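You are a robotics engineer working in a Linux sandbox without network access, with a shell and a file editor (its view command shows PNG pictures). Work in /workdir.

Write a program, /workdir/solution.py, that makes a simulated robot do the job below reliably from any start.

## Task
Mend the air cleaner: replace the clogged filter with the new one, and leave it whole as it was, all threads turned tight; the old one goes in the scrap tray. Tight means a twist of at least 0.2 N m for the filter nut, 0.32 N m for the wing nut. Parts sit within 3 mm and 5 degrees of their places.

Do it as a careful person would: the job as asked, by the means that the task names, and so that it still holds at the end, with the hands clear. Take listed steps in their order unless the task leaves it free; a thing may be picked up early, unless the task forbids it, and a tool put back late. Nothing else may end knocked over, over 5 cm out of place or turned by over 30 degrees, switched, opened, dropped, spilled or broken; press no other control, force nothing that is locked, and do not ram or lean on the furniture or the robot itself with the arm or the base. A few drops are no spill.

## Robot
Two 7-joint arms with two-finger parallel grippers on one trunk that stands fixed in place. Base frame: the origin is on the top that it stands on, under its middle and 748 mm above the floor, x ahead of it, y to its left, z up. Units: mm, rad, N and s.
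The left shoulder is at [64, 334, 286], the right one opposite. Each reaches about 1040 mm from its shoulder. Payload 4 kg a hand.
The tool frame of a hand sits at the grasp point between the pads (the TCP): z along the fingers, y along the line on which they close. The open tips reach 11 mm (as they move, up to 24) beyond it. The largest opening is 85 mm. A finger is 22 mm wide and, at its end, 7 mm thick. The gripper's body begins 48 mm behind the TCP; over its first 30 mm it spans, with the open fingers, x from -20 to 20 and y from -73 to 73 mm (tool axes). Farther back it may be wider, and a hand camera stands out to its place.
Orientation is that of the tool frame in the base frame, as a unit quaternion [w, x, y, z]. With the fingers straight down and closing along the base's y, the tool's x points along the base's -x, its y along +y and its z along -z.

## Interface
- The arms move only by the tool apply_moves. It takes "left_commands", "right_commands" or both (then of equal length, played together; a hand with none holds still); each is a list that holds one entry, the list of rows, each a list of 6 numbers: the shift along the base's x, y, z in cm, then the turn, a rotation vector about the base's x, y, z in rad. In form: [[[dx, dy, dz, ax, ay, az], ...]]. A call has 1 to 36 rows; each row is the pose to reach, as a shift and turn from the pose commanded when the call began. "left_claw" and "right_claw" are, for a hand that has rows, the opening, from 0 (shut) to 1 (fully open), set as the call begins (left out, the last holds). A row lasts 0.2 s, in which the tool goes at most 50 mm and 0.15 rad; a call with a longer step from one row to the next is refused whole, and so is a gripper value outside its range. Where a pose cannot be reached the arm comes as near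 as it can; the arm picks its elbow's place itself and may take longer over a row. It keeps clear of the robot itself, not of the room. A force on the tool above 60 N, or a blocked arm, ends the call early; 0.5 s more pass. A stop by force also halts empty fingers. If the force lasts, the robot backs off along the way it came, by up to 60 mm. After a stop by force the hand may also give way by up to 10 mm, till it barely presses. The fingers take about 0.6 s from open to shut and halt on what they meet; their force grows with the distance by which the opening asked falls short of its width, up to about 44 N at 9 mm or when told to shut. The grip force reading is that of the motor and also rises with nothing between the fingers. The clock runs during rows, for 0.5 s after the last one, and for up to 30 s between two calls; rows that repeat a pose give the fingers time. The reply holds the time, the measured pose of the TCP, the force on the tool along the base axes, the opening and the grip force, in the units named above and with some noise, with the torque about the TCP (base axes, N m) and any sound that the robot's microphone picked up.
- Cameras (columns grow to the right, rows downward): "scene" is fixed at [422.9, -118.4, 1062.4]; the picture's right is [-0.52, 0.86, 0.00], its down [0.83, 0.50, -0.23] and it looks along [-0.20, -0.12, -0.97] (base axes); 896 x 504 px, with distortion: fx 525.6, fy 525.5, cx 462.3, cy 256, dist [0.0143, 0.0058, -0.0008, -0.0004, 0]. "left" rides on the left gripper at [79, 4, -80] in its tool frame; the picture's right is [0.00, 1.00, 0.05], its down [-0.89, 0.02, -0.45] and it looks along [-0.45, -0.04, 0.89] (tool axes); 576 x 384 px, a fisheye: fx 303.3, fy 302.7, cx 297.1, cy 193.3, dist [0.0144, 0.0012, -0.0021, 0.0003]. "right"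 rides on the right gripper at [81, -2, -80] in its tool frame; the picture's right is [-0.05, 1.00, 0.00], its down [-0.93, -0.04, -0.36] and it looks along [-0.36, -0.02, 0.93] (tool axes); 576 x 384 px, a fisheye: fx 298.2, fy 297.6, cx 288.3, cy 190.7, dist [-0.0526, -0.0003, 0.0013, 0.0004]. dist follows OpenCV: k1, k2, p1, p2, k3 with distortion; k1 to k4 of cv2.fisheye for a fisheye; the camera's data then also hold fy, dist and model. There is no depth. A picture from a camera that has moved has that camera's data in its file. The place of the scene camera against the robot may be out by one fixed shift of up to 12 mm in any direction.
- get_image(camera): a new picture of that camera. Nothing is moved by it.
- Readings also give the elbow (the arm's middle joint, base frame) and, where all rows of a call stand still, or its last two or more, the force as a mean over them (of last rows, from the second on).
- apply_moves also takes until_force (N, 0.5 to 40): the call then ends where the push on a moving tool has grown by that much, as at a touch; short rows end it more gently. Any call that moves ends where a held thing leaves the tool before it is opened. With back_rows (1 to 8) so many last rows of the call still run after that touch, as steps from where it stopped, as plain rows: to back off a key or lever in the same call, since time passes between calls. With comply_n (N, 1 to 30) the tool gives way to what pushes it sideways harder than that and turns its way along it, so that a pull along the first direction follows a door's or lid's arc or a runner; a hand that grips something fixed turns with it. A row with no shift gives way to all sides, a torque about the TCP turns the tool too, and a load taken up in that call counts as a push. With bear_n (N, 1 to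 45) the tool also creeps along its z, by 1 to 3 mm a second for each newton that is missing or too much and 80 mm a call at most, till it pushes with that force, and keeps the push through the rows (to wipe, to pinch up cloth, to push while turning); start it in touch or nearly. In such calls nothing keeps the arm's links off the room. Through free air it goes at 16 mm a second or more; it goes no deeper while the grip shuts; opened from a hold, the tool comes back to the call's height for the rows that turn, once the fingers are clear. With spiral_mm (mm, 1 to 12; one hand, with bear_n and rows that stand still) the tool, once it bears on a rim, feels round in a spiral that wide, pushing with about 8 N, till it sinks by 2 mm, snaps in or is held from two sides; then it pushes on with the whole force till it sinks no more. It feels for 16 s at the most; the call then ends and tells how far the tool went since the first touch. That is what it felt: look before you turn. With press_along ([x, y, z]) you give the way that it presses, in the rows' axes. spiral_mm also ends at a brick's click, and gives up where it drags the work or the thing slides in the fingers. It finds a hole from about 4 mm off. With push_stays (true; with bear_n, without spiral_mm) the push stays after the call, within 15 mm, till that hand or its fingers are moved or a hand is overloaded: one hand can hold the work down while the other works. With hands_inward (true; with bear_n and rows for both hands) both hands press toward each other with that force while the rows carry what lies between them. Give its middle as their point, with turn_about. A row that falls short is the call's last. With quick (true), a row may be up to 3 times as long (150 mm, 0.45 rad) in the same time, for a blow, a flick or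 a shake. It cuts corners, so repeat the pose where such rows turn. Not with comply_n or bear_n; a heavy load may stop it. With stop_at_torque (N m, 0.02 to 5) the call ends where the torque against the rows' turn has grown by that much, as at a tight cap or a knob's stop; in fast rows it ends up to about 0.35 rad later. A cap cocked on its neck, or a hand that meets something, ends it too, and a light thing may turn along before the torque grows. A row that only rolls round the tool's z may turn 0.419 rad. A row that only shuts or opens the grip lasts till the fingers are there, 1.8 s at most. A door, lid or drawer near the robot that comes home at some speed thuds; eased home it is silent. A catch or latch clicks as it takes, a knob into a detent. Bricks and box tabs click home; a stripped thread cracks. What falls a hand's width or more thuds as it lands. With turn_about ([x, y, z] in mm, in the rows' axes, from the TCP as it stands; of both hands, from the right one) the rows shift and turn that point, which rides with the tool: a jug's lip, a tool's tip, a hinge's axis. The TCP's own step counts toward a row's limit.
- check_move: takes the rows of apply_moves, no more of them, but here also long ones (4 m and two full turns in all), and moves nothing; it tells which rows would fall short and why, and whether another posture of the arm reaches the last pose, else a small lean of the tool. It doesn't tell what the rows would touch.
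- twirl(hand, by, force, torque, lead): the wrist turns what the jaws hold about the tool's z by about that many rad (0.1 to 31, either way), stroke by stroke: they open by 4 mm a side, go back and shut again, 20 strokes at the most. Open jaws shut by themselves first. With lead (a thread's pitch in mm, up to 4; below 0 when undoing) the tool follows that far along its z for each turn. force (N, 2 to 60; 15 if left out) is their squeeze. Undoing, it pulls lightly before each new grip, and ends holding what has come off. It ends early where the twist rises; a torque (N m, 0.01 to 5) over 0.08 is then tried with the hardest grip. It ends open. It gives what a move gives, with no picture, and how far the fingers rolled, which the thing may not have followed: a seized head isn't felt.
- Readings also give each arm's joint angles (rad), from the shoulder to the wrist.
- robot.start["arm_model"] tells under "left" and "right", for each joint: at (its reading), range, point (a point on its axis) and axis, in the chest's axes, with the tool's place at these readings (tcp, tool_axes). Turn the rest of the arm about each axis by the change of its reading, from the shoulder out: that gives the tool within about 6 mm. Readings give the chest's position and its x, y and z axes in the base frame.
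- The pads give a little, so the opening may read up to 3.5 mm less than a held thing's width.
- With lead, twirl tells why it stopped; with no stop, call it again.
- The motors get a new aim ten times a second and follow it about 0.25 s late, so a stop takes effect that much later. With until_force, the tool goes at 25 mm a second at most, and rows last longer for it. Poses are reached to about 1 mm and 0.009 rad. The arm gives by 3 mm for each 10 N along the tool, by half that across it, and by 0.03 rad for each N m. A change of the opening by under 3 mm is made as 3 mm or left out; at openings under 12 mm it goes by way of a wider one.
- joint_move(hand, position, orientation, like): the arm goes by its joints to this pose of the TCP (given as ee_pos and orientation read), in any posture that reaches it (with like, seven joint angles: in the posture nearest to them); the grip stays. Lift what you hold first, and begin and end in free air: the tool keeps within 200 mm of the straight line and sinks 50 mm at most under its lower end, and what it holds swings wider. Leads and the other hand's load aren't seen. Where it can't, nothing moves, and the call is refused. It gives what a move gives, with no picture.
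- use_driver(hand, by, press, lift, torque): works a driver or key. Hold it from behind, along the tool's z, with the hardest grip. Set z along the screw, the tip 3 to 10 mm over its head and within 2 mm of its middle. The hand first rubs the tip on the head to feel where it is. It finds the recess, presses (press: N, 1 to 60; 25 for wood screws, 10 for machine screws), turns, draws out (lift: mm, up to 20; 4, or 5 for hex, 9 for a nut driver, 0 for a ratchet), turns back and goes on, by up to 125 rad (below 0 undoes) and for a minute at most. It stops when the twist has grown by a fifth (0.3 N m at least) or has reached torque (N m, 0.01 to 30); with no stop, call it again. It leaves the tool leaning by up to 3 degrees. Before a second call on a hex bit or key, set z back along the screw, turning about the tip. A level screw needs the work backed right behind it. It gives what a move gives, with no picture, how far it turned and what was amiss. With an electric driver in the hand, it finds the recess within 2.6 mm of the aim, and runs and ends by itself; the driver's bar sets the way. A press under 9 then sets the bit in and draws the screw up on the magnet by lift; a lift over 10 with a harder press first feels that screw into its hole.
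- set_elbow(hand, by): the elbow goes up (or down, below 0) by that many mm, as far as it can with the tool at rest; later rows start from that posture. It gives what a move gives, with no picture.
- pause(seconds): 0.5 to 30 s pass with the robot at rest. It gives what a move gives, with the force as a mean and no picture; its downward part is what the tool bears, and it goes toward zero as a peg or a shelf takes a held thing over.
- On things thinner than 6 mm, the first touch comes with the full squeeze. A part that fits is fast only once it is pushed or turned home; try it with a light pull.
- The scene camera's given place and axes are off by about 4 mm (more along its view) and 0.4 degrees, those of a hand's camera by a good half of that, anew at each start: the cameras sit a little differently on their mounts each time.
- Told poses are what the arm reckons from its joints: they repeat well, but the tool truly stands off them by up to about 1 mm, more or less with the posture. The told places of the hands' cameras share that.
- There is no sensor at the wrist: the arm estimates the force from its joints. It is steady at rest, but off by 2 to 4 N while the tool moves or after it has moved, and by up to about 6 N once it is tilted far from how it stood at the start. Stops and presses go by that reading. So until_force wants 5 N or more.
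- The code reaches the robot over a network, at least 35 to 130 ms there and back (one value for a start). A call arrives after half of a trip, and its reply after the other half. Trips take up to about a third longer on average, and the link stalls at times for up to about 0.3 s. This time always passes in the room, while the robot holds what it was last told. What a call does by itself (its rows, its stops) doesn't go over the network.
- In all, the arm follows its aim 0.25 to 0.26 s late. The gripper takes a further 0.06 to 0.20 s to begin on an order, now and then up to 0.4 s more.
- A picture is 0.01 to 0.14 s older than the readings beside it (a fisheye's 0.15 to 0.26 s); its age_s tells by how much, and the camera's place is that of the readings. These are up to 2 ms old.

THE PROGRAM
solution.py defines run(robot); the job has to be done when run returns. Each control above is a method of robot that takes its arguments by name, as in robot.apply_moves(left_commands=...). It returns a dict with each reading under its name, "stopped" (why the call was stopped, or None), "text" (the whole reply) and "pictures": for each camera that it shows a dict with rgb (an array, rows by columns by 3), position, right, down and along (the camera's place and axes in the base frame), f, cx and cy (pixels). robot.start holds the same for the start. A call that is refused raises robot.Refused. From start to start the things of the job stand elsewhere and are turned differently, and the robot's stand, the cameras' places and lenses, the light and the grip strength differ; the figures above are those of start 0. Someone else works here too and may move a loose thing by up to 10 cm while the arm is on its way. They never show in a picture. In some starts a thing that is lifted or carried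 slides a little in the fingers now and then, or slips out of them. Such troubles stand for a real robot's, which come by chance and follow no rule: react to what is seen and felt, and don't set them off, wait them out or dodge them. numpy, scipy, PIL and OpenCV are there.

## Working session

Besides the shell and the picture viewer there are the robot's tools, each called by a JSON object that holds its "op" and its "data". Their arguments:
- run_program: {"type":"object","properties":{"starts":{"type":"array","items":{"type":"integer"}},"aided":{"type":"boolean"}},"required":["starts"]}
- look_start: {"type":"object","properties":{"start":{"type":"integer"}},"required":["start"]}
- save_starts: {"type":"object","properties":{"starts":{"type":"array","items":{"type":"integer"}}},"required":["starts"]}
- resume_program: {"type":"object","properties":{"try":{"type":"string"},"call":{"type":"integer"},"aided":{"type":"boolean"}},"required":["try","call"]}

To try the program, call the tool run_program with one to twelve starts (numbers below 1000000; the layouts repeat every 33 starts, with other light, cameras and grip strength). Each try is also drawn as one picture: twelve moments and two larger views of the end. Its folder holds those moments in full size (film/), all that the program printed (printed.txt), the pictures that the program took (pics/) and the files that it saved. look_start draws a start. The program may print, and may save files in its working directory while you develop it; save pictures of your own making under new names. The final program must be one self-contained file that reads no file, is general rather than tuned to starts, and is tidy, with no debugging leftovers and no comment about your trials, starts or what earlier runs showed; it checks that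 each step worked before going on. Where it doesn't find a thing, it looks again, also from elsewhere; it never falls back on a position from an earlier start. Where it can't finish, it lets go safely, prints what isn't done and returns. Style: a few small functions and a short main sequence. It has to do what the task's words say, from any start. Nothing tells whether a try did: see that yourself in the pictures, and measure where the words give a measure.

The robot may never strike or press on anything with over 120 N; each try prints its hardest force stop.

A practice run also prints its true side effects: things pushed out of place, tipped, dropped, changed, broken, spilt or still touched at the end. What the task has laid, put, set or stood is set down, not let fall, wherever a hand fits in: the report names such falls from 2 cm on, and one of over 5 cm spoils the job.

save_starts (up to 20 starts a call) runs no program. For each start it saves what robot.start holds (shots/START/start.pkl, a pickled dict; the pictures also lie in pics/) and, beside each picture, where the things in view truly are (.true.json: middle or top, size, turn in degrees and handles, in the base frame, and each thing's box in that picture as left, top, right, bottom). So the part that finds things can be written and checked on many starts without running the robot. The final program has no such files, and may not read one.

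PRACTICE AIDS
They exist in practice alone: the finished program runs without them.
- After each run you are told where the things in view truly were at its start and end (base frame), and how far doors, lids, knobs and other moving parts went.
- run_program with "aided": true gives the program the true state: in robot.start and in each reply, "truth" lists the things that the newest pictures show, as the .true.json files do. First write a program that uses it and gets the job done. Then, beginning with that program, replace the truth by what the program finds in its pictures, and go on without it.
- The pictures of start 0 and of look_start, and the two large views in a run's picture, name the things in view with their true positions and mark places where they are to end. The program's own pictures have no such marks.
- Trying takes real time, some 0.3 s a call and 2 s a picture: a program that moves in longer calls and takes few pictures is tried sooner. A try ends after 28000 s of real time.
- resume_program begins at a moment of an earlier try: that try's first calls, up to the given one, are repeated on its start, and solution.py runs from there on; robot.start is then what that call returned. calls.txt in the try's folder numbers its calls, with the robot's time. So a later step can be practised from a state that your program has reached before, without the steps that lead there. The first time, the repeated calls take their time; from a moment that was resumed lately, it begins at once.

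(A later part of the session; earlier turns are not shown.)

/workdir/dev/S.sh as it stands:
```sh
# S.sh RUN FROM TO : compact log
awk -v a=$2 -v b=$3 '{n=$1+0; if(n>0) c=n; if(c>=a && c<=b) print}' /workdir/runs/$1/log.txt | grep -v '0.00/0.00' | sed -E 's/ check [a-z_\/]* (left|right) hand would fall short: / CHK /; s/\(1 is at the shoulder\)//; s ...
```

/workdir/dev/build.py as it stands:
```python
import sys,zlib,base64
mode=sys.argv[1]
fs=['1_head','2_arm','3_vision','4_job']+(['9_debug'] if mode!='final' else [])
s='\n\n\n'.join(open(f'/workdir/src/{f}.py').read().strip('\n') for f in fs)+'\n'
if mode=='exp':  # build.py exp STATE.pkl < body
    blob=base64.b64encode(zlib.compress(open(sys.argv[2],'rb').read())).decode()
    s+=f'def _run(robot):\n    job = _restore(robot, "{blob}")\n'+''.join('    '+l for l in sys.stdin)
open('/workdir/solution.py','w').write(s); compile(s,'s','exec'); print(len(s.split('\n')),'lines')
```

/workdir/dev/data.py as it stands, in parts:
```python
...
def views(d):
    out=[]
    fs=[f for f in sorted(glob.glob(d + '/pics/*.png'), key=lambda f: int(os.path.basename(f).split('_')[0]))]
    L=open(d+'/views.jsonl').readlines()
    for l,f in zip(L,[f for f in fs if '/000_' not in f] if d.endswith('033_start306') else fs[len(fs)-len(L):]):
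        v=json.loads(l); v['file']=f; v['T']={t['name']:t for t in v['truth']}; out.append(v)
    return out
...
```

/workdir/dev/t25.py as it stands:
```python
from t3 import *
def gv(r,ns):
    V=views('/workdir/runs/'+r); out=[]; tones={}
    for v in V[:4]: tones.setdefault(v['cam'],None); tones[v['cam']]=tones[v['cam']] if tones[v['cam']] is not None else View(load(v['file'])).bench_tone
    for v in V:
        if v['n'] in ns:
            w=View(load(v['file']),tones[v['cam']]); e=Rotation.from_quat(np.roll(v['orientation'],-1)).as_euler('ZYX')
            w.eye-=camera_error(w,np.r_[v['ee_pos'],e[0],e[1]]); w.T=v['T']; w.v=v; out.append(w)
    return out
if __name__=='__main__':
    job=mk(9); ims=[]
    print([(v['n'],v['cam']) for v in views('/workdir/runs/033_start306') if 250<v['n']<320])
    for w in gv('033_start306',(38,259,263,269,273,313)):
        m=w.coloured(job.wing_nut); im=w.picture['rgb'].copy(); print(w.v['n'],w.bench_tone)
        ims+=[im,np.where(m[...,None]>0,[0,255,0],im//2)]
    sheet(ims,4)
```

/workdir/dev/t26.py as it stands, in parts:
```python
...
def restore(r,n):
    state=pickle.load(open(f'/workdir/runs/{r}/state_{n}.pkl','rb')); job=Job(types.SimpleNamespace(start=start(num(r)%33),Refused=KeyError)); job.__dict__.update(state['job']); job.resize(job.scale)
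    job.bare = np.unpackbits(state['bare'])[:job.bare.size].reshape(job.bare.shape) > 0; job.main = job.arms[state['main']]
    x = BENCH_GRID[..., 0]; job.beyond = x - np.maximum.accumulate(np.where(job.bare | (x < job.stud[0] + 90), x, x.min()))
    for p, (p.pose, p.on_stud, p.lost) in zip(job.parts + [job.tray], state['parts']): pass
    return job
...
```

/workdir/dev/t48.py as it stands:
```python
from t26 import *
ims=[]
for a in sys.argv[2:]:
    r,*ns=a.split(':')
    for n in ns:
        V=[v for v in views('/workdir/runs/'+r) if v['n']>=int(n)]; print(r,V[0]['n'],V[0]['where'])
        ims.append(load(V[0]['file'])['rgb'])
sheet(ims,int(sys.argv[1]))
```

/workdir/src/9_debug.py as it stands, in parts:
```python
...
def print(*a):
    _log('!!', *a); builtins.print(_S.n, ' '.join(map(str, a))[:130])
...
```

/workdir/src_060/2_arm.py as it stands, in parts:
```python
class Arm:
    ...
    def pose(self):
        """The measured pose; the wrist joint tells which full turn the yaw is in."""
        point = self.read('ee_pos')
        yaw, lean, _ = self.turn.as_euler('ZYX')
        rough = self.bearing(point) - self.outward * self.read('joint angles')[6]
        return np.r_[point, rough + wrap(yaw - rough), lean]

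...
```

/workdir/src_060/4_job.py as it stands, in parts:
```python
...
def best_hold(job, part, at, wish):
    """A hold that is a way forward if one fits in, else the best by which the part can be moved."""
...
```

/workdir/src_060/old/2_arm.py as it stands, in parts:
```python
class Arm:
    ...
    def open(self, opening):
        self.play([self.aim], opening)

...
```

```bash
cd /workdir; python - <<'E'
import json
prev={}
for l in open('runs/061_start505/views.jsonl'):
    v=json.loads(l)
    for t in v['truth']:
        n=t['name']; c=t.get('centre') or t.get('top')
        if n in('scrap tray','leaflet','filter cover') or 'leaf' in n:
            if n not in prev or max(abs(a-b) for a,b in zip(c,prev[n]))>3:
                print(v['n'],n,c,t.get('yaw'),t.get('tilt')); prev[n]=c
E
```

```text
6 filter cover [149.0, 67.0, 86.0] -84.0 0
6 leaflet [454.0, 193.0, 134.0] -102.0 0
6 scrap tray [282.0, -182.0, 12.0] -57.0 0
130 filter cover [413.0, -43.0, 35.0] -139.0 90
350 scrap tray [281.0, -186.0, 12.0] -56.0 0
495 filter cover [430.0, -63.0, 34.0] -141.0 90
495 leaflet [488.0, 189.0, 134.0] -94.0 0
530 filter cover [440.0, -79.0, 34.0] -147.0 90
530 leaflet [506.0, 189.0, 134.0] -90.0 0
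548 filter cover [271.0, 183.0, 40.0] -146.0 0
548 leaflet [518.0, 190.0, 134.0] -85.0 0
564 filter cover [159.0, 83.0, 110.0] 149.0 31
583 filter cover [298.0, -462.0, 52.0] 55.0 67
583 scrap tray [267.0, -434.0, 12.0] -75.0 0
771 filter cover [294.0, -461.0, 44.0] 51.0 81
```

View /workdir/runs/061_start505/film.png

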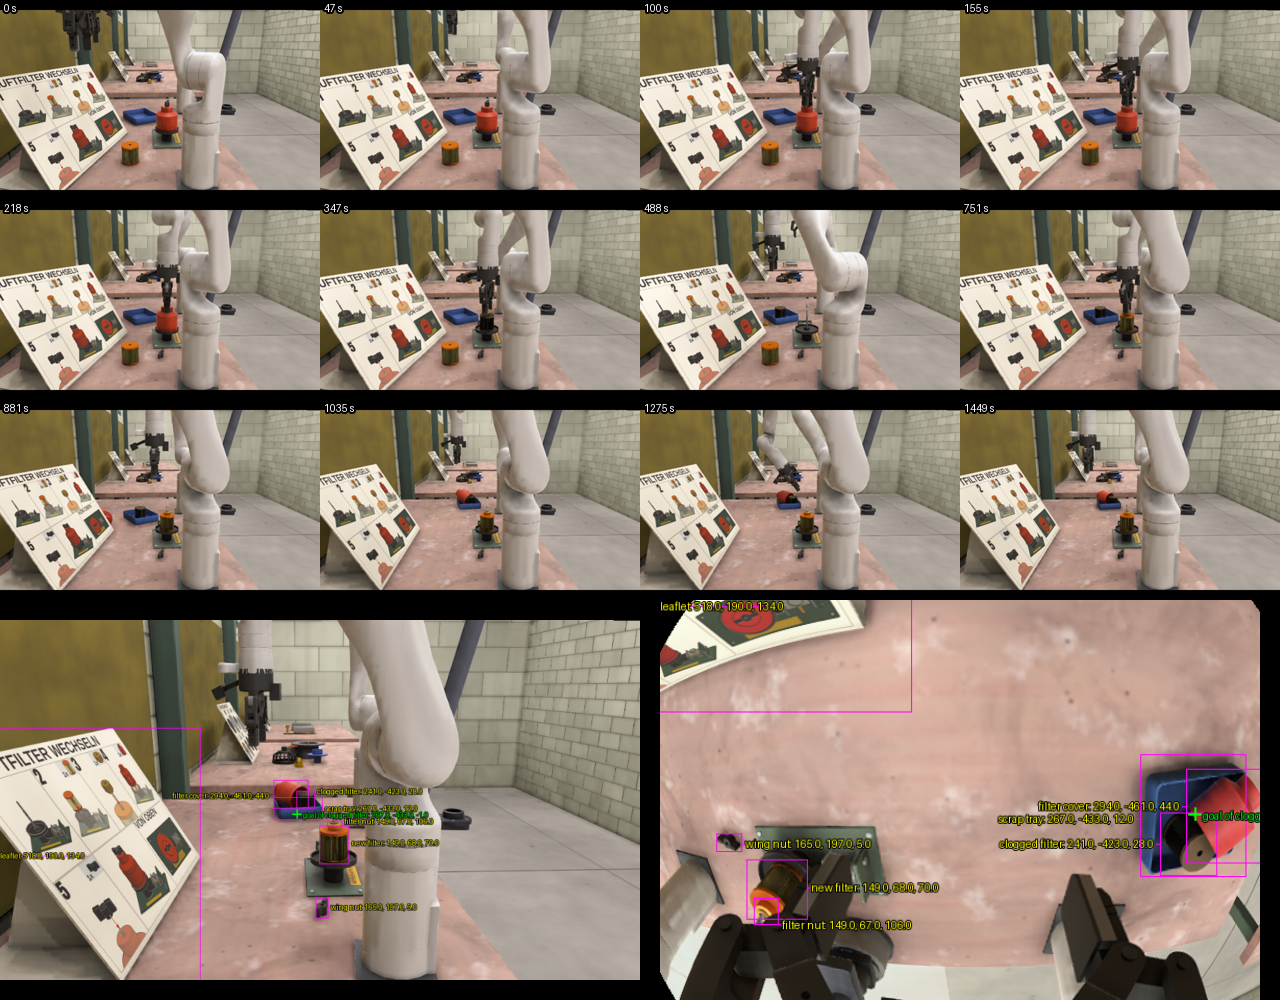

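```bash
cd /workdir; bash dev/S.sh 061_start505 488 586 170 | sed 's/ head pan.*//'
```

```text
488 853 r put_on/feel_top p=148.9 66.8 152.6 y=0.63 w=14.8
489 855 r put_on/feel_top/touch p=149.0 67.7 137.3 y=0.63 w=14.8 TOUCH
490 856 r put_on/feel_top p=148.9 67.0 167.3 y=0.63 w=14.8
== 490 put_on filter cover bench=-4.1 scale=0.951 stud=149.1 67.6 -0.22 2.92
492 860 r pick/approach/travel p=380.5 -9.2 298.6 y=2.34 l=0.60 w=85.1 q=0.6 0.7 -1.0 1.4 0.9 1.8 0.7
493 869 r pick/approach/touch p=380.1 -9.1 91.2 y=2.34 l=0.60 w=85.1
494 870 r approach/look_closely/look p=380.1 -9.1 91.3 y=2.34 l=0.60 w=85.1
495 FIT filter cover x1 0.30/0.32 at 422 -64 35 yaw=234 tilt=90 1s | err=-7.6 -0.7 0.9 yaw=-141.0 tilt=90
497 876 r look_round/overlook/travel p=260.2 -81.4 240.2 y=-0.00 w=85.1 q=0.3 0.2 -0.7 2.0 0.1 1.1 -1.0
498 877 r look_round/overlook/look p=260.1 -81.1 240.1 y=0.00 w=85.1
501 878 r look_round/overlook/travel p=247.5 -5.7 240.5 y=0.00 w=85.1 q=0.5 0.3 -0.7 1.8 0.2 1.1 -1.3
502 879 r look_round/overlook/look p=247.9 -6.3 240.5 y=0.00 w=85.1
505 880 r look_round/overlook/travel p=201.1 -43.7 239.8 y=0.00 w=85.1 q=0.5 0.2 -0.7 2.0 0.1 1.1 -1.2
506 881 r look_round/overlook/look p=201.4 -43.4 239.8 y=0.00 w=85.1
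509 883 r look_round/overlook/travel p=200.3 44.9 239.9 y=0.00 w=85.1 q=0.7 0.4 -0.7 1.7 0.3 1.1 -1.5
510 884 r look_round/overlook/look p=200.3 44.4 240.0 y=0.00 w=85.1
513 886 r look_round/overlook/travel p=340.4 -45.6 247.2 y=0.00 w=85.1 q=0.3 0.4 -0.7 1.7 0.2 1.1 -1.0
514 886 r look_round/overlook/look p=340.2 -45.4 247.5 y=0.00 w=85.1
517 888 r look_round/overlook/travel p=340.1 44.7 246.9 y=0.00 w=85.1 q=0.5 0.5 -0.6 1.5 0.3 1.2 -1.2
518 889 r look_round/overlook/look p=340.0 44.3 247.4 y=0.00 w=85.1
519 FIT filter cover x2 0.46/0.70 at 449 -85 35 yaw=309 tilt=90 1s | err=18.5 -21.8 0.9 yaw=-141.0 tilt=90
521 898 r pick/approach/travel p=478.5 -121.6 345.0 y=-0.89 l=0.60 w=85.1 q=-0.2 0.6 -0.6 1.1 -0.3 1.7 -1.2
522 908 r pick/approach/touch p=478.2 -121.3 90.7 y=-0.89 l=0.60 w=85.1
523 909 r approach/look_closely/look p=478.3 -121.4 91.1 y=-0.89 l=0.60 w=85.1
524 FIT filter cover x1 0.80/0.70 at 435 -64 35 yaw=124 tilt=90 1s | err=5.2 -0.7 0.9 yaw=-141.0 tilt=90
526 918 r pick/approach/travel p=397.4 -33.0 314.8 y=0.69 w=85.1 q=0.2 0.5 -0.9 1.4 0.3 1.4 -0.3
527 921 r pick/approach/travel p=409.1 -25.3 345.0 y=2.18 l=0.60 w=85.1 q=0.7 0.6 -0.8 1.2 0.9 1.9 0.9
528 932 r pick/approach/touch p=409.0 -25.7 91.3 y=2.17 l=0.60 w=85.1
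529 933 r approach/look_closely/look p=409.0 -25.7 91.3 y=2.17 l=0.60 w=85.1
530 FIT filter cover x1 0.57/0.57 at 438 -79 35 yaw=123 tilt=90 1s | err=-1.8 0.4 0.9 yaw=-147.0 tilt=90
532 942 r pick/approach/travel p=413.7 -40.2 342.6 y=0.54 l=0.15 w=85.1 q=0.4 0.5 -0.5 1.1 0.2 1.7 -0.3
533 945 r pick/approach/travel p=412.9 -39.9 344.2 y=2.15 l=0.60 w=85.1 q=0.6 0.6 -0.8 1.2 0.8 1.9 0.8
534 956 r pick/approach/touch p=412.7 -39.8 91.4 y=2.14 l=0.60 w=85.1
535 956 r approach/look_closely/look p=412.8 -39.9 91.2 y=2.14 l=0.60 w=85.1
536 FIT filter cover x1 0.61/0.62 at 439 -79 35 yaw=123 tilt=90 1s | err=-0.8 0.6 0.9 yaw=-147.0 tilt=90
537 958 r put_on/pick/align p=413.0 -40.2 91.2 y=2.14 l=0.60 w=61.2
538 959 r put_on/pick/align p=413.8 -40.1 91.2 y=2.14 l=0.60 w=61.2
539 962 r put_on/pick/touch p=414.1 -39.9 45.5 y=2.14 l=0.60 w=61.2
540 964 r put_on/pick/grasp p=414.6 -40.8 45.7 y=2.15 l=0.60 w=42.8
542 972 r stow/set_down/travel p=265.1 157.3 121.4 y=1.63 l=-0.81 w=42.8 q=0.4 0.7 -0.6 2.2 0.5 -0.3 0.3
543 973 r stow/set_down/travel p=271.2 172.8 116.0 y=1.58 l=-0.92 w=42.8 q=0.4 0.8 -0.6 2.2 0.4 -0.5 0.4
544 975 r stow/set_down/touch p=271.2 172.6 91.4 y=1.58 l=-0.92 w=42.8 TOUCH
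545 976 r stow/set_down/release p=271.2 172.7 91.4 y=1.58 l=-0.92 w=69.1
546 977 r stow/set_down/release p=271.4 136.6 119.4 y=1.58 l=-0.92 w=69.1
547 978 r set_down/look_closely/look p=271.4 136.7 119.1 y=1.58 l=-0.92 w=85.1
548 FIT filter cover x1 0.69/1.19 at 271 182 41 yaw=0 tilt=0 1s | err=-0.5 -0.8 0.6 yaw=-146.0 tilt=0
550 983 r pick/approach/travel p=271.1 182.3 134.4 y=1.18 w=85.1 q=1.1 0.7 -0.2 1.4 0.1 1.1 -0.1
551 984 r pick/approach/touch p=270.9 182.1 134.7 y=1.18 w=85.1
552 984 r approach/look_closely/look p=270.9 182.1 134.7 y=1.18 w=85.1
553 FIT filter cover x1 0.58/1.06 at 270 183 41 yaw=0 tilt=0 1s | err=-1.2 -0.2 0.6 yaw=-146.0 tilt=0
554 986 r put_on/pick/align p=270.9 182.1 134.6 y=1.18 w=61.2
555 987 r put_on/pick/align p=269.8 183.0 134.6 y=1.18 w=61.2
556 990 r put_on/pick/touch p=269.8 183.1 89.5 y=1.18 w=61.2
557 992 r put_on/pick/grasp p=269.8 183.0 89.3 y=1.18 w=42.8
559 997 r put_on/lower_onto_stud/travel p=163.4 81.3 246.0 y=0.00 w=42.8 q=1.4 0.3 0.1 1.7 -0.0 1.2 -1.3
DROP 559 filter cover 163 81 246 0 0
560 998 r put_on/lower_onto_stud/travel p=148.9 67.7 245.5 y=0.00 w=69.1 q=1.4 0.3 0.1 1.7 -0.0 1.1 -1.3
!! put_on: TEST DROP filter cover
562 999 r look_round/overlook/travel p=200.6 22.7 240.3 y=0.00 w=69.1 q=1.3 0.2 0.1 1.8 -0.0 1.1 -1.1
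563 1000 r look_round/overlook/look p=199.7 22.9 240.3 y=0.00 w=85.1
566 1002 r look_round/overlook/travel p=199.6 113.4 240.2 y=0.00 w=85.1 q=1.4 0.4 0.1 1.5 -0.1 1.2 -1.2
567 1003 r look_round/overlook/look p=199.9 112.9 240.5 y=0.00 w=85.1
568 FIT filter cover x2 0.28/0.35 at 147 78 81 yaw=277 tilt=90 2s | err=-12.0 -5.4 -29.4 yaw=149.0 tilt=31
568 FIT filter cover x2 0.67/0.71 at 160 85 113 yaw=62 tilt=30 3s | err=1.0 2.0 3.3 yaw=149.0 tilt=31
570 1009 r take_off/reach_round/travel p=168.5 101.9 200.4 y=0.00 w=85.1 q=1.4 0.4 0.1 1.7 -0.1 1.0 -1.3
571 1010 r take_off/reach_round/align p=168.3 101.9 200.5 y=0.00 w=69.1
572 1012 r take_off/reach_round/align p=168.8 101.7 200.4 y=1.09 w=69.1
573 1013 r pick/take_off/reach_round p=168.9 100.8 191.4 y=1.08 w=69.1
574 1015 r take_off/reach_round/touch p=169.1 101.7 161.2 y=1.08 w=69.1
575 1016 r pick/take_off/grasp p=169.1 101.8 161.4 y=1.08 w=43.2
576 1019 r put_aside/pick/take_off p=169.2 100.8 244.9 y=1.08 w=43.2
578 1027 r stow/set_down/travel p=330.2 -480.6 116.2 y=-0.51 w=43.2 q=-0.1 0.3 0.5 2.2 -0.3 0.6 0.3
579 1029 r stow/set_down/touch p=330.6 -480.9 88.3 y=-0.51 w=43.2 TOUCH
580 1030 r stow/set_down/release p=330.7 -481.0 88.2 y=-0.51 w=69.1
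581 1032 r stow/set_down/release p=330.1 -480.5 134.1 y=-0.51 w=69.1
582 1033 r set_down/look_closely/look p=330.4 -480.4 132.9 y=-0.51 w=85.1
583 FIT filter cover x1 0.40/0.58 at 315 -471 41 yaw=0 tilt=180 0s | err=17.1 -9.4 -11.4 yaw=55.0 tilt=67
585 1035 r look_round/overlook/travel p=340.7 -524.7 245.9 y=-0.00 w=85.1 q=-0.1 0.2 0.5 1.9 -0.1 1.1 0.7
586 1036 r look_round/overlook/look p=340.7 -524.8 245.7 y=-0.00 w=85.1
```

```bash
cd /workdir; cat runs/061_start497/printed.txt | cut -c1-150; bash dev/S.sh 061_start497 235 420 150 | sed 's/ head pan.*//; s/ q=.*//' | grep -v 'overlook' | head -90
```

```text
175 put_aside: TEST DROP filter nut
202 scrap: TEST DROP clogged filter
419 scrap: the fingers did not get the clogged filter
645 scrap: the fingers did not get the clogged filter
785 scrap: the left arm has no way to where it has to go
FAIL RuntimeError('too long')
242 FIT clogged filter x2 0.55/0.47 at 285 -84 25 yaw=125 tilt=90 8s | err=12.2 11.4 1.2 yaw=39.0 tilt=90
242 FIT clogged filter x2 0.41/0.41 at 165 -49 66 yaw=155 tilt=43 2s | err=-108.4 45.7 41.6 yaw=39.0 tilt=90
252 FIT clogged filter x2 0.43/0.31 at 366 -149 25 yaw=194 tilt=90 9s | err=93.1 -54.2 1.2 yaw=39.0 tilt=90
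252 FIT clogged filter x2 0.25/0.25 at 166 -47 76 yaw=215 tilt=21 2s | err=-107.0 48.0 51.9 yaw=39.0 tilt=90
260 FIT clogged filter x2 0.42/0.25 at -39 69 25 yaw=126 tilt=90 11s | err=-312.0 163.8 1.2 yaw=39.0 tilt=90
260 FIT clogged filter x2 0.43/0.43 at 151 -33 66 yaw=293 tilt=44 1s | err=-122.0 61.6 42.3 yaw=39.0 tilt=90
268 joint_move {'hand': 'left', 'position': [258.91518984661263, 580.6646110807947, 380.0], 'orientation': [5.5136483084885744e-17, 0.9004471023526769
272 FIT clogged filter x2 0.35/0.25 at 125 43 25 yaw=295 tilt=90 10s | err=-148.0 137.8 1.2 yaw=39.0 tilt=90
282 FIT clogged filter x2 0.48/0.40 at 231 -249 25 yaw=185 tilt=90 10s | err=-42.0 -153.6 1.2 yaw=39.0 tilt=90
290 FIT clogged filter x2 0.44/0.31 at 366 -243 25 yaw=185 tilt=90 9s | err=92.6 -148.4 1.2 yaw=39.0 tilt=90
300 FIT clogged filter x2 0.36/0.12 at 235 257 25 yaw=176 tilt=90 7s | err=-38.2 352.2 1.2 yaw=39.0 tilt=90
308 FIT clogged filter x2 0.35/0.10 at 344 243 25 yaw=338 tilt=90 8s | err=71.0 338.4 1.2 yaw=39.0 tilt=90
310 579 l pick/approach/travel p=284.3 -84.1 200.9 y=-2.53 w=85.1
311 581 l pick/approach/travel p=284.5 -84.2 81.5 y=-2.53 w=85.1
312 581 l pick/approach/touch p=284.4 -83.8 81.7 y=-2.53 w=85.1
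313 582 l approach/look_closely/look p=284.3 -83.7 80.6 y=-2.53 w=85.1
314 FIT clogged filter x1 0.25/0.17 at 300 -64 25 yaw=216 tilt=90 0s | err=27.4 31.0 1.2 yaw=39.0 tilt=90
322 FIT clogged filter x2 0.46/0.33 at 251 -335 25 yaw=183 tilt=90 10s | err=-22.2 -240.4 1.2 yaw=39.0 tilt=90
322 FIT clogged filter x2 0.40/0.40 at 150 -59 64 yaw=-0 tilt=34 2s | err=-123.3 35.5 39.6 yaw=39.0 tilt=90
330 FIT clogged filter x2 0.46/0.34 at -22 -226 25 yaw=127 tilt=90 10s | err=-295.4 -131.4 1.2 yaw=39.0 tilt=90
330 FIT clogged filter x2 0.41/0.41 at 160 -38 79 yaw=-9 tilt=32 2s | err=-113.2 56.6 55.2 yaw=39.0 tilt=90
338 FIT clogged filter x2 0.52/0.44 at 228 -243 25 yaw=192 tilt=90 11s | err=-44.8 -148.4 1.2 yaw=39.0 tilt=90
338 FIT clogged filter x2 0.47/0.47 at 151 -63 65 yaw=124 tilt=45 3s | err=-122.0 31.6 41.2 yaw=39.0 tilt=90
346 FIT clogged filter x2 0.47/0.37 at 286 -86 27 yaw=0 tilt=0 9s | err=13.0 9.2 3.1 yaw=39.0 tilt=90
346 FIT clogged filter x2 0.41/0.41 at 166 -50 67 yaw=155 tilt=44 3s | err=-107.3 45.2 43.3 yaw=39.0 tilt=90
356 FIT clogged filter x2 0.43/0.31 at 368 -156 25 yaw=195 tilt=90 9s | err=95.1 -61.4 1.2 yaw=39.0 tilt=90
356 FIT clogged filter x2 0.26/0.26 at 154 -67 72 yaw=123 tilt=31 2s | err=-118.6 28.0 48.1 yaw=39.0 tilt=90
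364 FIT clogged filter x2 0.41/0.24 at -41 69 25 yaw=126 tilt=90 9s | err=-313.6 164.3 1.2 yaw=39.0 tilt=90
364 FIT clogged filter x2 0.41/0.41 at 158 -35 62 yaw=232 tilt=37 1s | err=-115.0 59.9 37.7 yaw=39.0 tilt=90
374 FIT clogged filter x2 0.34/0.24 at 126 45 25 yaw=295 tilt=90 10s | err=-147.0 139.9 1.2 yaw=39.0 tilt=90
384 FIT clogged filter x2 0.48/0.40 at 231 -248 25 yaw=185 tilt=90 11s | err=-42.0 -153.5 1.2 yaw=39.0 tilt=90
392 FIT clogged filter x2 0.45/0.31 at 366 -244 25 yaw=185 tilt=90 9s | err=92.8 -148.8 1.2 yaw=39.0 tilt=90
402 FIT clogged filter x2 0.36/0.12 at 235 259 25 yaw=176 tilt=90 8s | err=-37.8 354.3 1.2 yaw=39.0 tilt=90
410 FIT clogged filter x2 0.36/0.11 at 343 244 25 yaw=338 tilt=90 7s | err=70.0 338.6 1.2 yaw=39.0 tilt=90
412 791 l take_off/reach_round/travel p=140.3 -49.4 202.1 y=0.00 w=85.1
413 792 l take_off/reach_round/align p=140.4 -49.4 202.2 y=0.00 w=79.4
414 794 l take_off/reach_round/align p=141.3 -48.6 202.6 y=-0.97 w=79.4
415 795 l pick/take_off/reach_round p=141.2 -48.1 127.1 y=-0.97 w=79.4
416 797 l take_off/reach_round/touch p=141.0 -48.3 98.2 y=-0.97 w=79.4
417 799 l pick/take_off/grasp p=147.4 -43.5 98.2 y=-0.96 w=7.0
418 800 l take_off/grasp/release p=147.4 -43.4 98.1 y=-0.96 w=56.3
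419 802 l take_off/grasp/release p=140.6 -48.1 142.7 y=-0.97 w=56.3
!! scrap: the fingers did not get the clogged filter
```

```bash
cd /workdir; cat runs/061_start498/printed.txt | cut -c1-150; cat runs/061_start492/printed.txt | cut -c1-150;  cat runs/061_start501/printed.txt | cut -c1-150
```

```text
113 put_aside: TEST DROP wing nut
174 put_aside: TEST DROP filter cover
283 put_aside: the filter nut slipped out of the hand
396 put_on: the right arm has no way to where it has to go
426 put_on: the right arm has no way to where it has to go
456 put_on: the right arm has no way to where it has to go
486 put_on: the right arm has no way to where it has to go
516 put_on: the right arm has no way to where it has to go
546 put_on: the right arm has no way to where it has to go
576 put_on: the right arm has no way to where it has to go
606 put_on: the right arm has no way to where it has to go
636 put_on: the right arm has no way to where it has to go
666 put_on: the right arm has no way to where it has to go
696 put_on: the right arm has no way to where it has to go
726 put_on: the right arm has no way to where it has to go
728 Not done: put on the new filter
728 Not done: put on the filter nut
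728 Not done: put on the filter cover
728 Not done: put on the wing nut
END cpu 78
119 put_aside: TEST DROP wing nut
201 put_aside: TEST DROP filter nut
334 put_on: TEST DROP filter nut
362 put_on: the filter nut does not go over the stud
448 put_on: TEST DROP filter cover
684 put_on: TEST DROP wing nut
FAIL RuntimeError('too long')
107 put_aside: TEST DROP wing nut
214 scrap: TEST DROP clogged filter
431 scrap: the fingers did not get the clogged filter
FAIL RuntimeError('too long')
```

```bash
cd /workdir; python - <<'E'
import json
for l in open('runs/061_start497/views.jsonl'):
    v=json.loads(l)
    if 200<v['n']<320: print(v['n'],v['cam'],v['where'],[round(x) for x in v['ee_pos']])
E
bash dev/S.sh 061_start497 200 236 150 | sed 's/ head pan.*//; s/ q=.*//' | grep FIT; cd dev; python t48.py 2 061_start497:206:210:242:314; bash S.sh 061_start498 360 400 200 | sed 's/ head pan.*//' | head -30
```

```text
206 left look_round/overlook/look [218, -249, 242]
210 left look_round/overlook/look [239, -242, 242]
214 left look_round/overlook/look [206, -169, 242]
218 left look_round/overlook/look [207, -78, 243]
222 left look_round/overlook/look [200, -45, 242]
226 left look_round/overlook/look [201, 43, 242]
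230 left look_round/overlook/look [185, -257, 242]
234 left look_round/overlook/look [200, -235, 242]
238 left look_round/overlook/look [340, -45, 242]
242 left look_round/overlook/look [340, 45, 242]
248 right look_round/overlook/look [379, -324, 242]
252 right look_round/overlook/look [362, -228, 242]
256 right look_round/overlook/look [199, 235, 241]
260 right look_round/overlook/look [184, 256, 242]
264 right look_round/overlook/look [326, 207, 242]
272 left look_round/overlook/look [379, 324, 242]
278 right look_round/overlook/look [205, -615, 242]
282 right look_round/overlook/look [252, -585, 242]
286 right look_round/overlook/look [340, -605, 241]
290 right look_round/overlook/look [339, -516, 242]
296 left look_round/overlook/look [252, 585, 243]
300 left look_round/overlook/look [205, 615, 242]
304 left look_round/overlook/look [340, 514, 242]
308 left look_round/overlook/look [339, 605, 275]
314 left approach/look_closely/look [284, -84, 81]
318 left look_round/overlook/look [206, -169, 242]
218 FIT clogged filter x2 0.52/0.44 at 282 -87 25 yaw=126 tilt=90 10s | err=8.5 7.6 1.2 yaw=39.0 tilt=90
218 FIT clogged filter x2 0.41/0.41 at 158 -60 77 yaw=3 tilt=34 2s | err=-115.0 35.2 52.6 yaw=39.0 tilt=90
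226 FIT clogged filter x2 0.38/0.38 at 282 -81 27 yaw=0 tilt=0 10s | err=9.4 13.8 3.1 yaw=39.0 tilt=90
226 FIT clogged filter x2 0.39/0.39 at 161 -35 74 yaw=336 tilt=29 2s | err=-112.0 59.7 49.7 yaw=39.0 tilt=90
234 FIT clogged filter x2 0.51/0.43 at 228 -243 25 yaw=193 tilt=90 10s | err=-44.8 -148.0 1.2 yaw=39.0 tilt=90
234 FIT clogged filter x2 0.45/0.45 at 152 -66 68 yaw=124 tilt=45 2s | err=-121.2 29.3 43.6 yaw=39.0 tilt=90
061_start497 206 look_round/overlook/look
061_start497 210 look_round/overlook/look
061_start497 242 look_round/overlook/look
061_start497 314 approach/look_closely/look
362 592 l look_round/overlook/travel p=239.2 -122.0 256.5 y=-0.00 w=85.0 q=1.2 0.5 -0.0 1.4 0.0 1.3 -1.2
363 592 l look_round/overlook/look p=239.1 -122.5 256.1 y=-0.00 w=85.0
== 364 put_on new filter bench=-7.9 scale=1.081 stud=112.9 83.7 -0.13 3.01
366 599 l approach/park/travel p=199.6 699.4 399.5 y=1.20 w=85.0 q=-0.3 0.3 1.2 1.4 -0.3 1.7 0.3
367 CHK row 29: the arm would meet the other arm; short by 11.0 mm and 0.017 rad; another posture of the arm reaches th
!! put_on: the right arm has no way to where it has to go
397 CHK row 34: the arm would meet the other arm; short by 86.0 mm and 0.0 rad; no clear posture reaches the last pose 
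```

View /workdir/pics/z.png

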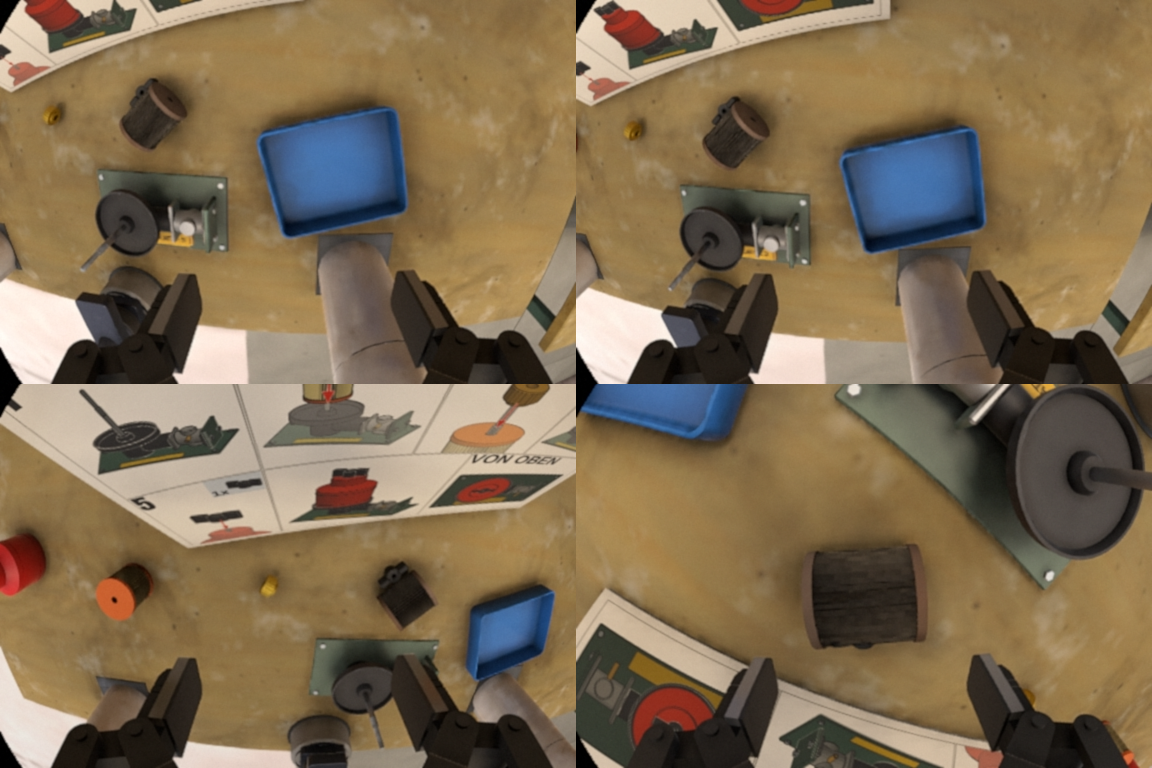

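```bash
cd /workdir; grep -n '^36[4-9]\|^37[0-3]\|^39[6-9]\|^42[6-8]\|^45[6-8]' runs/061_start498/log.txt | cut -c1-260; grep -n "FIT new\|FIT filter cover\|FIT filter nut\|FIT wing" runs/061_start498/log.txt | grep -v '0.00/0.00' | awk '{print}' | tail -20 | cut -c1-160; sed -n '367p;397p;427p' runs/061_start498/calls.txt | cut -c1-300
```

```text
337:366 599 l approach/park/travel p=199.6 699.4 399.5 y=1.20 F=-0 0 -1 Tz=0.02 w=85.0 q=-0.3 0.3 1.2 1.4 -0.3 1.7 0.3
338:367 check approach/travel/count_reachable right hand would fall short: row 29.. (row 29: the arm would meet the other arm; short by 11.0 mm and 0.017 rad; another posture of the arm reaches th
339:368 check approach/travel/count_reachable right hand would fall short: row 29.. (row 29: the arm would meet the other arm; short by 11.0 mm and 0.0 rad; another posture of the arm reaches the 
340:369 check approach/travel/count_reachable right hand would fall short: row 29.. (row 29: the arm would meet the other arm; short by 6.0 mm and 0.0 rad; another posture of the arm reaches the l
341:370 check approach/travel/count_reachable right hand would fall short: row 29.. (row 29: the arm would meet the other arm; short by 35.0 mm and 0.105 rad; another posture of the arm reaches th
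342:371 check approach/travel/count_reachable right hand would fall short: row 29.. (row 29: the arm would meet the other arm; short by 23.0 mm and 0.0 rad; another posture of the arm reaches the 
343:372 check approach/travel/count_reachable right hand would fall short: row 29.. (row 29: the arm would meet the other arm; short by 14.0 mm and 0.017 rad; another posture of the arm reaches th
344:373 check approach/travel/count_reachable right hand would fall short: row 29.. (row 29: the arm would meet the other arm; short by 15.0 mm and 0.0 rad; another posture of the arm reaches the 
367:396 check approach/travel/count_reachable right hand would fall short: row 29.. (row 29: the arm would meet the other arm; short by 44.0 mm and 0.087 rad; another posture of the arm reaches th
369:397 check approach/travel/count_reachable right hand would fall short: row 34.. (row 34: the arm would meet the other arm; short by 86.0 mm and 0.0 rad; no clear posture reaches the last pose 
370:398 check approach/travel/count_reachable right hand would fall short: row 34.. (row 34: the arm would meet the other arm; short by 84.0 mm and 0.0 rad; no clear posture reaches the last pose 
371:399 check approach/travel/count_reachable right hand would fall short: row 29.. (row 29: the arm would meet the other arm; short by 6.0 mm and 0.0 rad; no clear posture reaches the last pose f
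398:426 check approach/travel/count_reachable right hand would fall short: row 29.. (row 29: the arm would meet the other arm; short by 69.0 mm and 0.087 rad; no clear posture reaches the last pos
400:427 check approach/travel/count_reachable right hand would fall short: row 29.. (row 29: the arm would meet the other arm; short by 18.0 mm and 0.035 rad; no clear posture reaches the last pos
401:428 check approach/travel/count_reachable right hand would fall short: row 29.. (row 29: the arm would meet the other arm; short by 16.0 mm and 0.0 rad; no clear posture reaches the last pose 
429:456 check approach/travel/count_reachable right hand would fall short: row 29.. (row 29: the arm would meet the other arm; short by 19.0 mm and 0.0 rad; no clear posture reaches the last pose 
431:457 check approach/travel/count_reachable right hand would fall short: row 29.. (row 29: the arm would meet the other arm; short by 23.0 mm and 0.105 rad; no clear posture reaches the last pos
432:458 check approach/travel/count_reachable right hand would fall short: row 6.. (row 6: joint 6.. at its end (1 is at the shoulder); short by 1.0 mm and 0.541 rad; no clear posture reaches the 
53:43 FIT wing nut x1 0.52/0.52 at 114 84 156 yaw=185 tilt=0 0s | err=0.6 0.0 0.5 yaw=-86.0 tilt=0
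54:43 FIT wing nut x1 0.48/0.63 at 112 83 156 yaw=6 tilt=0 0s | err=-0.8 -0.6 0.5 yaw=-86.0 tilt=0
62:54 FIT wing nut x1 0.52/0.52 at 114 84 156 yaw=7 tilt=0 0s | err=0.8 -0.2 0.5 yaw=-86.0 tilt=0
127:121 FIT wing nut x2 0.39/0.45 at 108 84 156 yaw=-8 tilt=0 13s | err=-5.2 -0.2 -6.5 yaw=-97.0 tilt=0
128:121 FIT wing nut x2 0.53/0.59 at 113 84 163 yaw=173 tilt=-7 1s | err=0.0 -0.2 0.2 yaw=-97.0 tilt=0
133:129 FIT wing nut x2 0.37/0.43 at 107 86 156 yaw=173 tilt=0 12s | err=-6.0 2.4 -6.5 yaw=-97.0 tilt=0
134:129 FIT wing nut x2 0.46/0.52 at 113 84 163 yaw=175 tilt=-3 1s | err=-0.2 0.4 0.1 yaw=-97.0 tilt=0
139:137 FIT wing nut x2 0.44/0.64 at 108 77 156 yaw=-8 tilt=0 7s | err=-4.6 -7.0 -6.5 yaw=-97.0 tilt=0
140:137 FIT wing nut x2 0.48/0.68 at 110 80 160 yaw=351 tilt=7 1s | err=-2.6 -4.0 -3.2 yaw=-97.0 tilt=0
147:148 FIT wing nut x1 0.58/0.58 at 109 83 156 yaw=173 tilt=0 0s | err=-3.6 -1.2 -6.5 yaw=-97.0 tilt=0
161:163 FIT wing nut x1 0.66/0.90 at 226 241 3 yaw=142 tilt=0 1s | err=-0.2 -0.2 -0.1 yaw=-128.0 tilt=0
179:182 FIT filter cover x2 0.68/0.56 at 181 235 36 yaw=235 tilt=90 1s | err=-0.3 1.2 0.5 yaw=146.0 tilt=90
185:190 FIT filter cover x2 0.69/0.58 at 181 235 36 yaw=235 tilt=90 1s | err=0.2 1.2 0.5 yaw=146.0 tilt=90
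191:198 FIT filter cover x2 0.62/0.57 at 181 234 36 yaw=235 tilt=90 1s | err=0.3 0.1 0.5 yaw=146.0 tilt=90
197:206 FIT filter cover x2 0.23/0.19 at 320 14 36 yaw=167 tilt=90 0s | err=138.6 -220.4 0.5 yaw=146.0 tilt=90
203:214 FIT filter cover x2 0.26/0.22 at 319 15 36 yaw=170 tilt=90 0s | err=137.5 -219.0 0.5 yaw=146.0 tilt=90
209:222 FIT filter cover x2 0.83/1.03 at 182 234 36 yaw=236 tilt=90 1s | err=1.0 0.0 0.5 yaw=146.0 tilt=90
274:291 FIT filter nut x2 0.46/0.66 at 107 84 118 yaw=0 tilt=0 1s | err=-5.6 -0.2 -7.5 yaw=-81.0 tilt=0
275:291 FIT filter nut x2 0.62/0.92 at 113 84 125 yaw=269 tilt=3 1s | err=0.0 0.4 -0.3 yaw=-81.0 tilt=0
293:314 FIT filter nut x1 0.81/1.28 at 255 1 1 yaw=0 tilt=0 0s | err=-0.2 -0.4 -0.2 yaw=153.0 tilt=0
367 599.5 s check_move
397 602.3 s check_move
427 605.4 s check_move
```

```bash
cd /workdir/dev; cat t26.py | head -40; cat multi.py; cat ed.py
```

```text
from t25 import *
def restore(r,n):
    state=pickle.load(open(f'/workdir/runs/{r}/state_{n}.pkl','rb')); job=Job(types.SimpleNamespace(start=start(num(r)%33),Refused=KeyError)); job.__dict__.update(state['job']); job.resize(job.scale)
    job.bare = np.unpackbits(state['bare'])[:job.bare.size].reshape(job.bare.shape) > 0; job.main = job.arms[state['main']]
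    x = BENCH_GRID[..., 0]; job.beyond = x - np.maximum.accumulate(np.where(job.bare | (x < job.stud[0] + 90), x, x.min()))
    for p, (p.pose, p.on_stud, p.lost) in zip(job.parts + [job.tray], state['parts']): pass
    return job
if __name__=='__main__':
    job=restore('033_start297',201); print(job.relay,job.tray.pose,job.main.side,[a.foot for a in job.arms])
    S=3; px=lambda xy:tuple(((np.array(xy)[:2]-BENCH_GRID[0,0])/5*S)[::-1].astype(int).tolist())
    im=cv2.resize(np.dstack([job.bare*90]*3).astype(np.uint8),None,fx=S,fy=S,interpolation=0)
    for x,y,r,t in job.standing(None): cv2.circle(im,px((x,y)),int(r/5*S),(255,255,255),1)
    ob=job.obstacles(job.old)
    for xy in free_places(job,job.old,False):
        at=np.r_[xy,job.bench+job.old.height/2,0,0,0]
        m=[max([h.merit for h in holds(job,job.old,at,[(a,0,0)],ob)],default=-99)>0 for a in job.arms]
        cv2.circle(im,px(xy),2,(255*int(m[0]),255*int(m[1]),60),-1)
    cv2.circle(im,px(job.relay),6,(0,255,255),2)
    floor=job.bench+4; h=best_hold(job,job.old,np.r_[job.tray.pose[:2],floor+job.old.height/2,0,0,0],(job.main,0)); print(h.merit,h.arm.side,h.pose)
    for a in job.arms: print(a.side,[(l,round(max([h.merit for h in holds(job,job.old,np.r_[job.tray.pose[:2],floor+job.old.height/2,0,0,0],[(a,l,l)],ob)],default=-999))) for l in LEANS])
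    W=gv('033_start297',(14,20,22,205,209))
    sheet([im[::-1,::-1]]+[w.picture['rgb'] for w in W][:3],2)
# multi.py RUN:CALL ... : one solution.py that carries on the step under way at each of these moments
import sys,zlib,base64,os,re,subprocess
subprocess.run(['python','/workdir/dev/build.py','debug'])
D={}
for a in sys.argv[1:]:
    r,n=a.split(':'); n=int(n)
    l=[l for l in open(f'/workdir/runs/{r}/log.txt') if l.startswith('==') and int(l.split()[1])<=n][-1]
    m=re.match(r'== (\d+) (\w+) (.*) bench',l)
    clock=float([l for l in open(f'/workdir/runs/{r}/calls.txt') if l.split()[0]==str(n)][0].split()[1])
    D[clock]=(m[2],m[3],base64.b64encode(zlib.compress(open(f'/workdir/runs/{r}/state_{m[1]}.pkl','rb').read())).decode()); print(a,clock,m[2],m[3])
open('/workdir/solution.py','a').write(f'''_D = {D!r}
def _run(robot):
    step, name, blob = _D[min(_D, key=lambda c: abs(c - robot.start['clock']))]
    job = _restore(robot, blob); part = next(p for p in job.parts if p.name == name)
    if name != 'wing nut': part.lose(job.main.aim); part.on_stud = False
    for a in job.arms: a.parked = abs(a.aim[1]) > 690
    def stop(job, part): raise RuntimeError('GOT IT')
    def look(job, arm, part, f=look_closely):
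        if _S.n > 350: raise RuntimeError('too long')
        return f(job, arm, part)
    globals().update(lower_onto_stud=stop, look_closely=look)
    print('ok', attempt(job, globals()[step], part))
''')
def sub(f,*pairs):
    p=f'/workdir/src/{f}.py'; s=open(p).read()
    for a,b in zip(pairs[::2],pairs[1::2]):
        assert s.count(a)==1,(s.count(a),a); s=s.replace(a,b)
    open(p,'w').write(s)
```

```bash
cd /workdir/dev; head -20 t25.py; cat > t49.py <<'E'
from t26 import *
job=restore('061_start498',364)
print(job.new.pose,[a.foot for a in job.arms],job.cover.pose,job.wing_nut.pose,job.main.side)
for k in range(24):
    job.failures=min(k,11)
    h=best_hold(job,job.new,job.new.pose,(job.main,0)); print(k,h.arm.side,round(h.merit),h.pose.round(1))
    h.arm.barred.append(h.pose)
E
python t49.py
```

```text
from t3 import *
def gv(r,ns):
    V=views('/workdir/runs/'+r); out=[]; tones={}
    for v in V[:4]: tones.setdefault(v['cam'],None); tones[v['cam']]=tones[v['cam']] if tones[v['cam']] is not None else View(load(v['file'])).bench_tone
    for v in V:
        if v['n'] in ns:
            w=View(load(v['file']),tones[v['cam']]); e=Rotation.from_quat(np.roll(v['orientation'],-1)).as_euler('ZYX')
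            w.eye-=camera_error(w,np.r_[v['ee_pos'],e[0],e[1]]); w.T=v['T']; w.v=v; out.append(w)
    return out
if __name__=='__main__':
    job=mk(9); ims=[]
    print([(v['n'],v['cam']) for v in views('/workdir/runs/033_start306') if 250<v['n']<320])
    for w in gv('033_start306',(38,259,263,269,273,313)):
        m=w.coloured(job.wing_nut); im=w.picture['rgb'].copy(); print(w.v['n'],w.bench_tone)
        ims+=[im,np.where(m[...,None]>0,[0,255,0],im//2)]
    sheet(ims,4)
[ 92.75 216.85  30.     0.     0.     0.  ] [array([ 60., 330.]), array([  60., -330.])] [182.   234.    36.46   4.12   1.57   0.  ] [225.85 240.8    2.94   2.48   0.     0.  ] right
0 right -86 [ 92.8 216.8  66.4  -0.3   0. ]
1 right -88 [ 92.8 216.8  66.4   2.9   0. ]
2 right -89 [ 92.8 216.8  66.4   0.7   0. ]
3 right -101 [ 92.8 216.8  66.4   2.5   0. ]
4 right -99 [ 92.8 216.8  66.4   0.3   0. ]
5 right -97 [ 92.8 216.8  66.4   1.1   0. ]
6 right -84 [ 87.7 212.5  66.4   0.7  -0.4]
7 right -100 [ 92.8 216.8  66.4   3.3   0. ]
8 right -123 [ 92.8 216.8  66.4   2.1   0. ]
9 right -93 [ 99.3 216.3  66.4  -0.1   0.4]
10 right -125 [ 92.8 216.8  66.4   1.7   0. ]
11 right -89 [ 96.  215.9  66.4  -0.3   0.2]
12 right -101 [ 97.8 221.2  66.4   0.7   0.4]
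13 right -112 [ 92.2 207.3  66.4   1.5  -0.6]
14 right -95 [ 89.8 215.2  66.4   0.5  -0.2]
15 right -104 [ 91.9 213.6  66.4   1.3  -0.2]
16 right -105 [ 95.  214.4  66.4   2.3  -0.2]
17 right -90 [ 95.8 215.4  66.4   2.7  -0.2]
18 right -93 [ 84.4 212.2  66.4   0.5  -0.6]
19 right -101 [101.5 212.8  66.4   2.7  -0.6]
20 right -105 [ 86.7 219.6  66.4   2.7   0.4]
21 right -102 [ 89.5 217.8  66.4  -0.3  -0.2]
22 right -90 [ 90.7 214.2  66.4   0.9  -0.2]
23 right -98 [ 89.8 210.9  66.4   1.1  -0.4]
```

```bash
cd /workdir; for r in 032 033 039 043 044 045 046 050 054 055 061; do for d in runs/${r}_*; do grep -c "slipped" $d/printed.txt; done; done | sort | uniq -c; cat runs/0{32,33,39,43,44,45,46,50,54}_*/printed.txt | sed -E 's/^[0-9]+ //' | grep -v "^END" | sort | uniq -c | sort -rn | head -30
```

```text
     96 0
     24 1
      9 2
      1 3
      2 4
     12 withdraw: it found no way there; nothing moved
     12 survey: it found no way there; nothing moved
     12 scrap: there is no free place for the clogged filter
     12 scrap: the scrap tray was not found
     12 put_aside: the fingers do not get round the filter nut
     11 put_aside: the filter nut was not found
      9 measure_cleaner: the wing nut was not seen on the stud
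      8 put_on: the wing nut could not be picked up
      8 put_on: the filter cover could not be picked up
      7 put_on: the new filter slipped out of the hand
      7 Not done: put on the wing nut
      6 withdraw: there is no free place for the clogged filter
      6 Not done: put on the filter cover
      5 scrap: the clogged filter slipped out of the hand
      5 put_on: the wing nut slipped out of the hand
      5 put_on: the left arm has no way to where it has to go
      5 put_on: the filter cover slipped out of the hand
      5 put_aside: the wing nut slipped out of the hand
      5 put_aside: the filter cover slipped out of the hand
      5 Not done: scrap the clogged filter
      5 Not done: put on the new filter
      5 Not done: put on the filter nut
      4 put_on: the filter nut slipped out of the hand
      4 put_on: something is in the way to the wing nut
      4 put_aside: the filter nut slipped out of the hand
      3 put_on: the wing nut was not seen on the stud
      3 put_on: the wing nut was not found
      3 put_on: something is in the way to the filter cover
      3 Not done: put aside the filter nut
      2 put_on: the fingers did not get the wing nut
```

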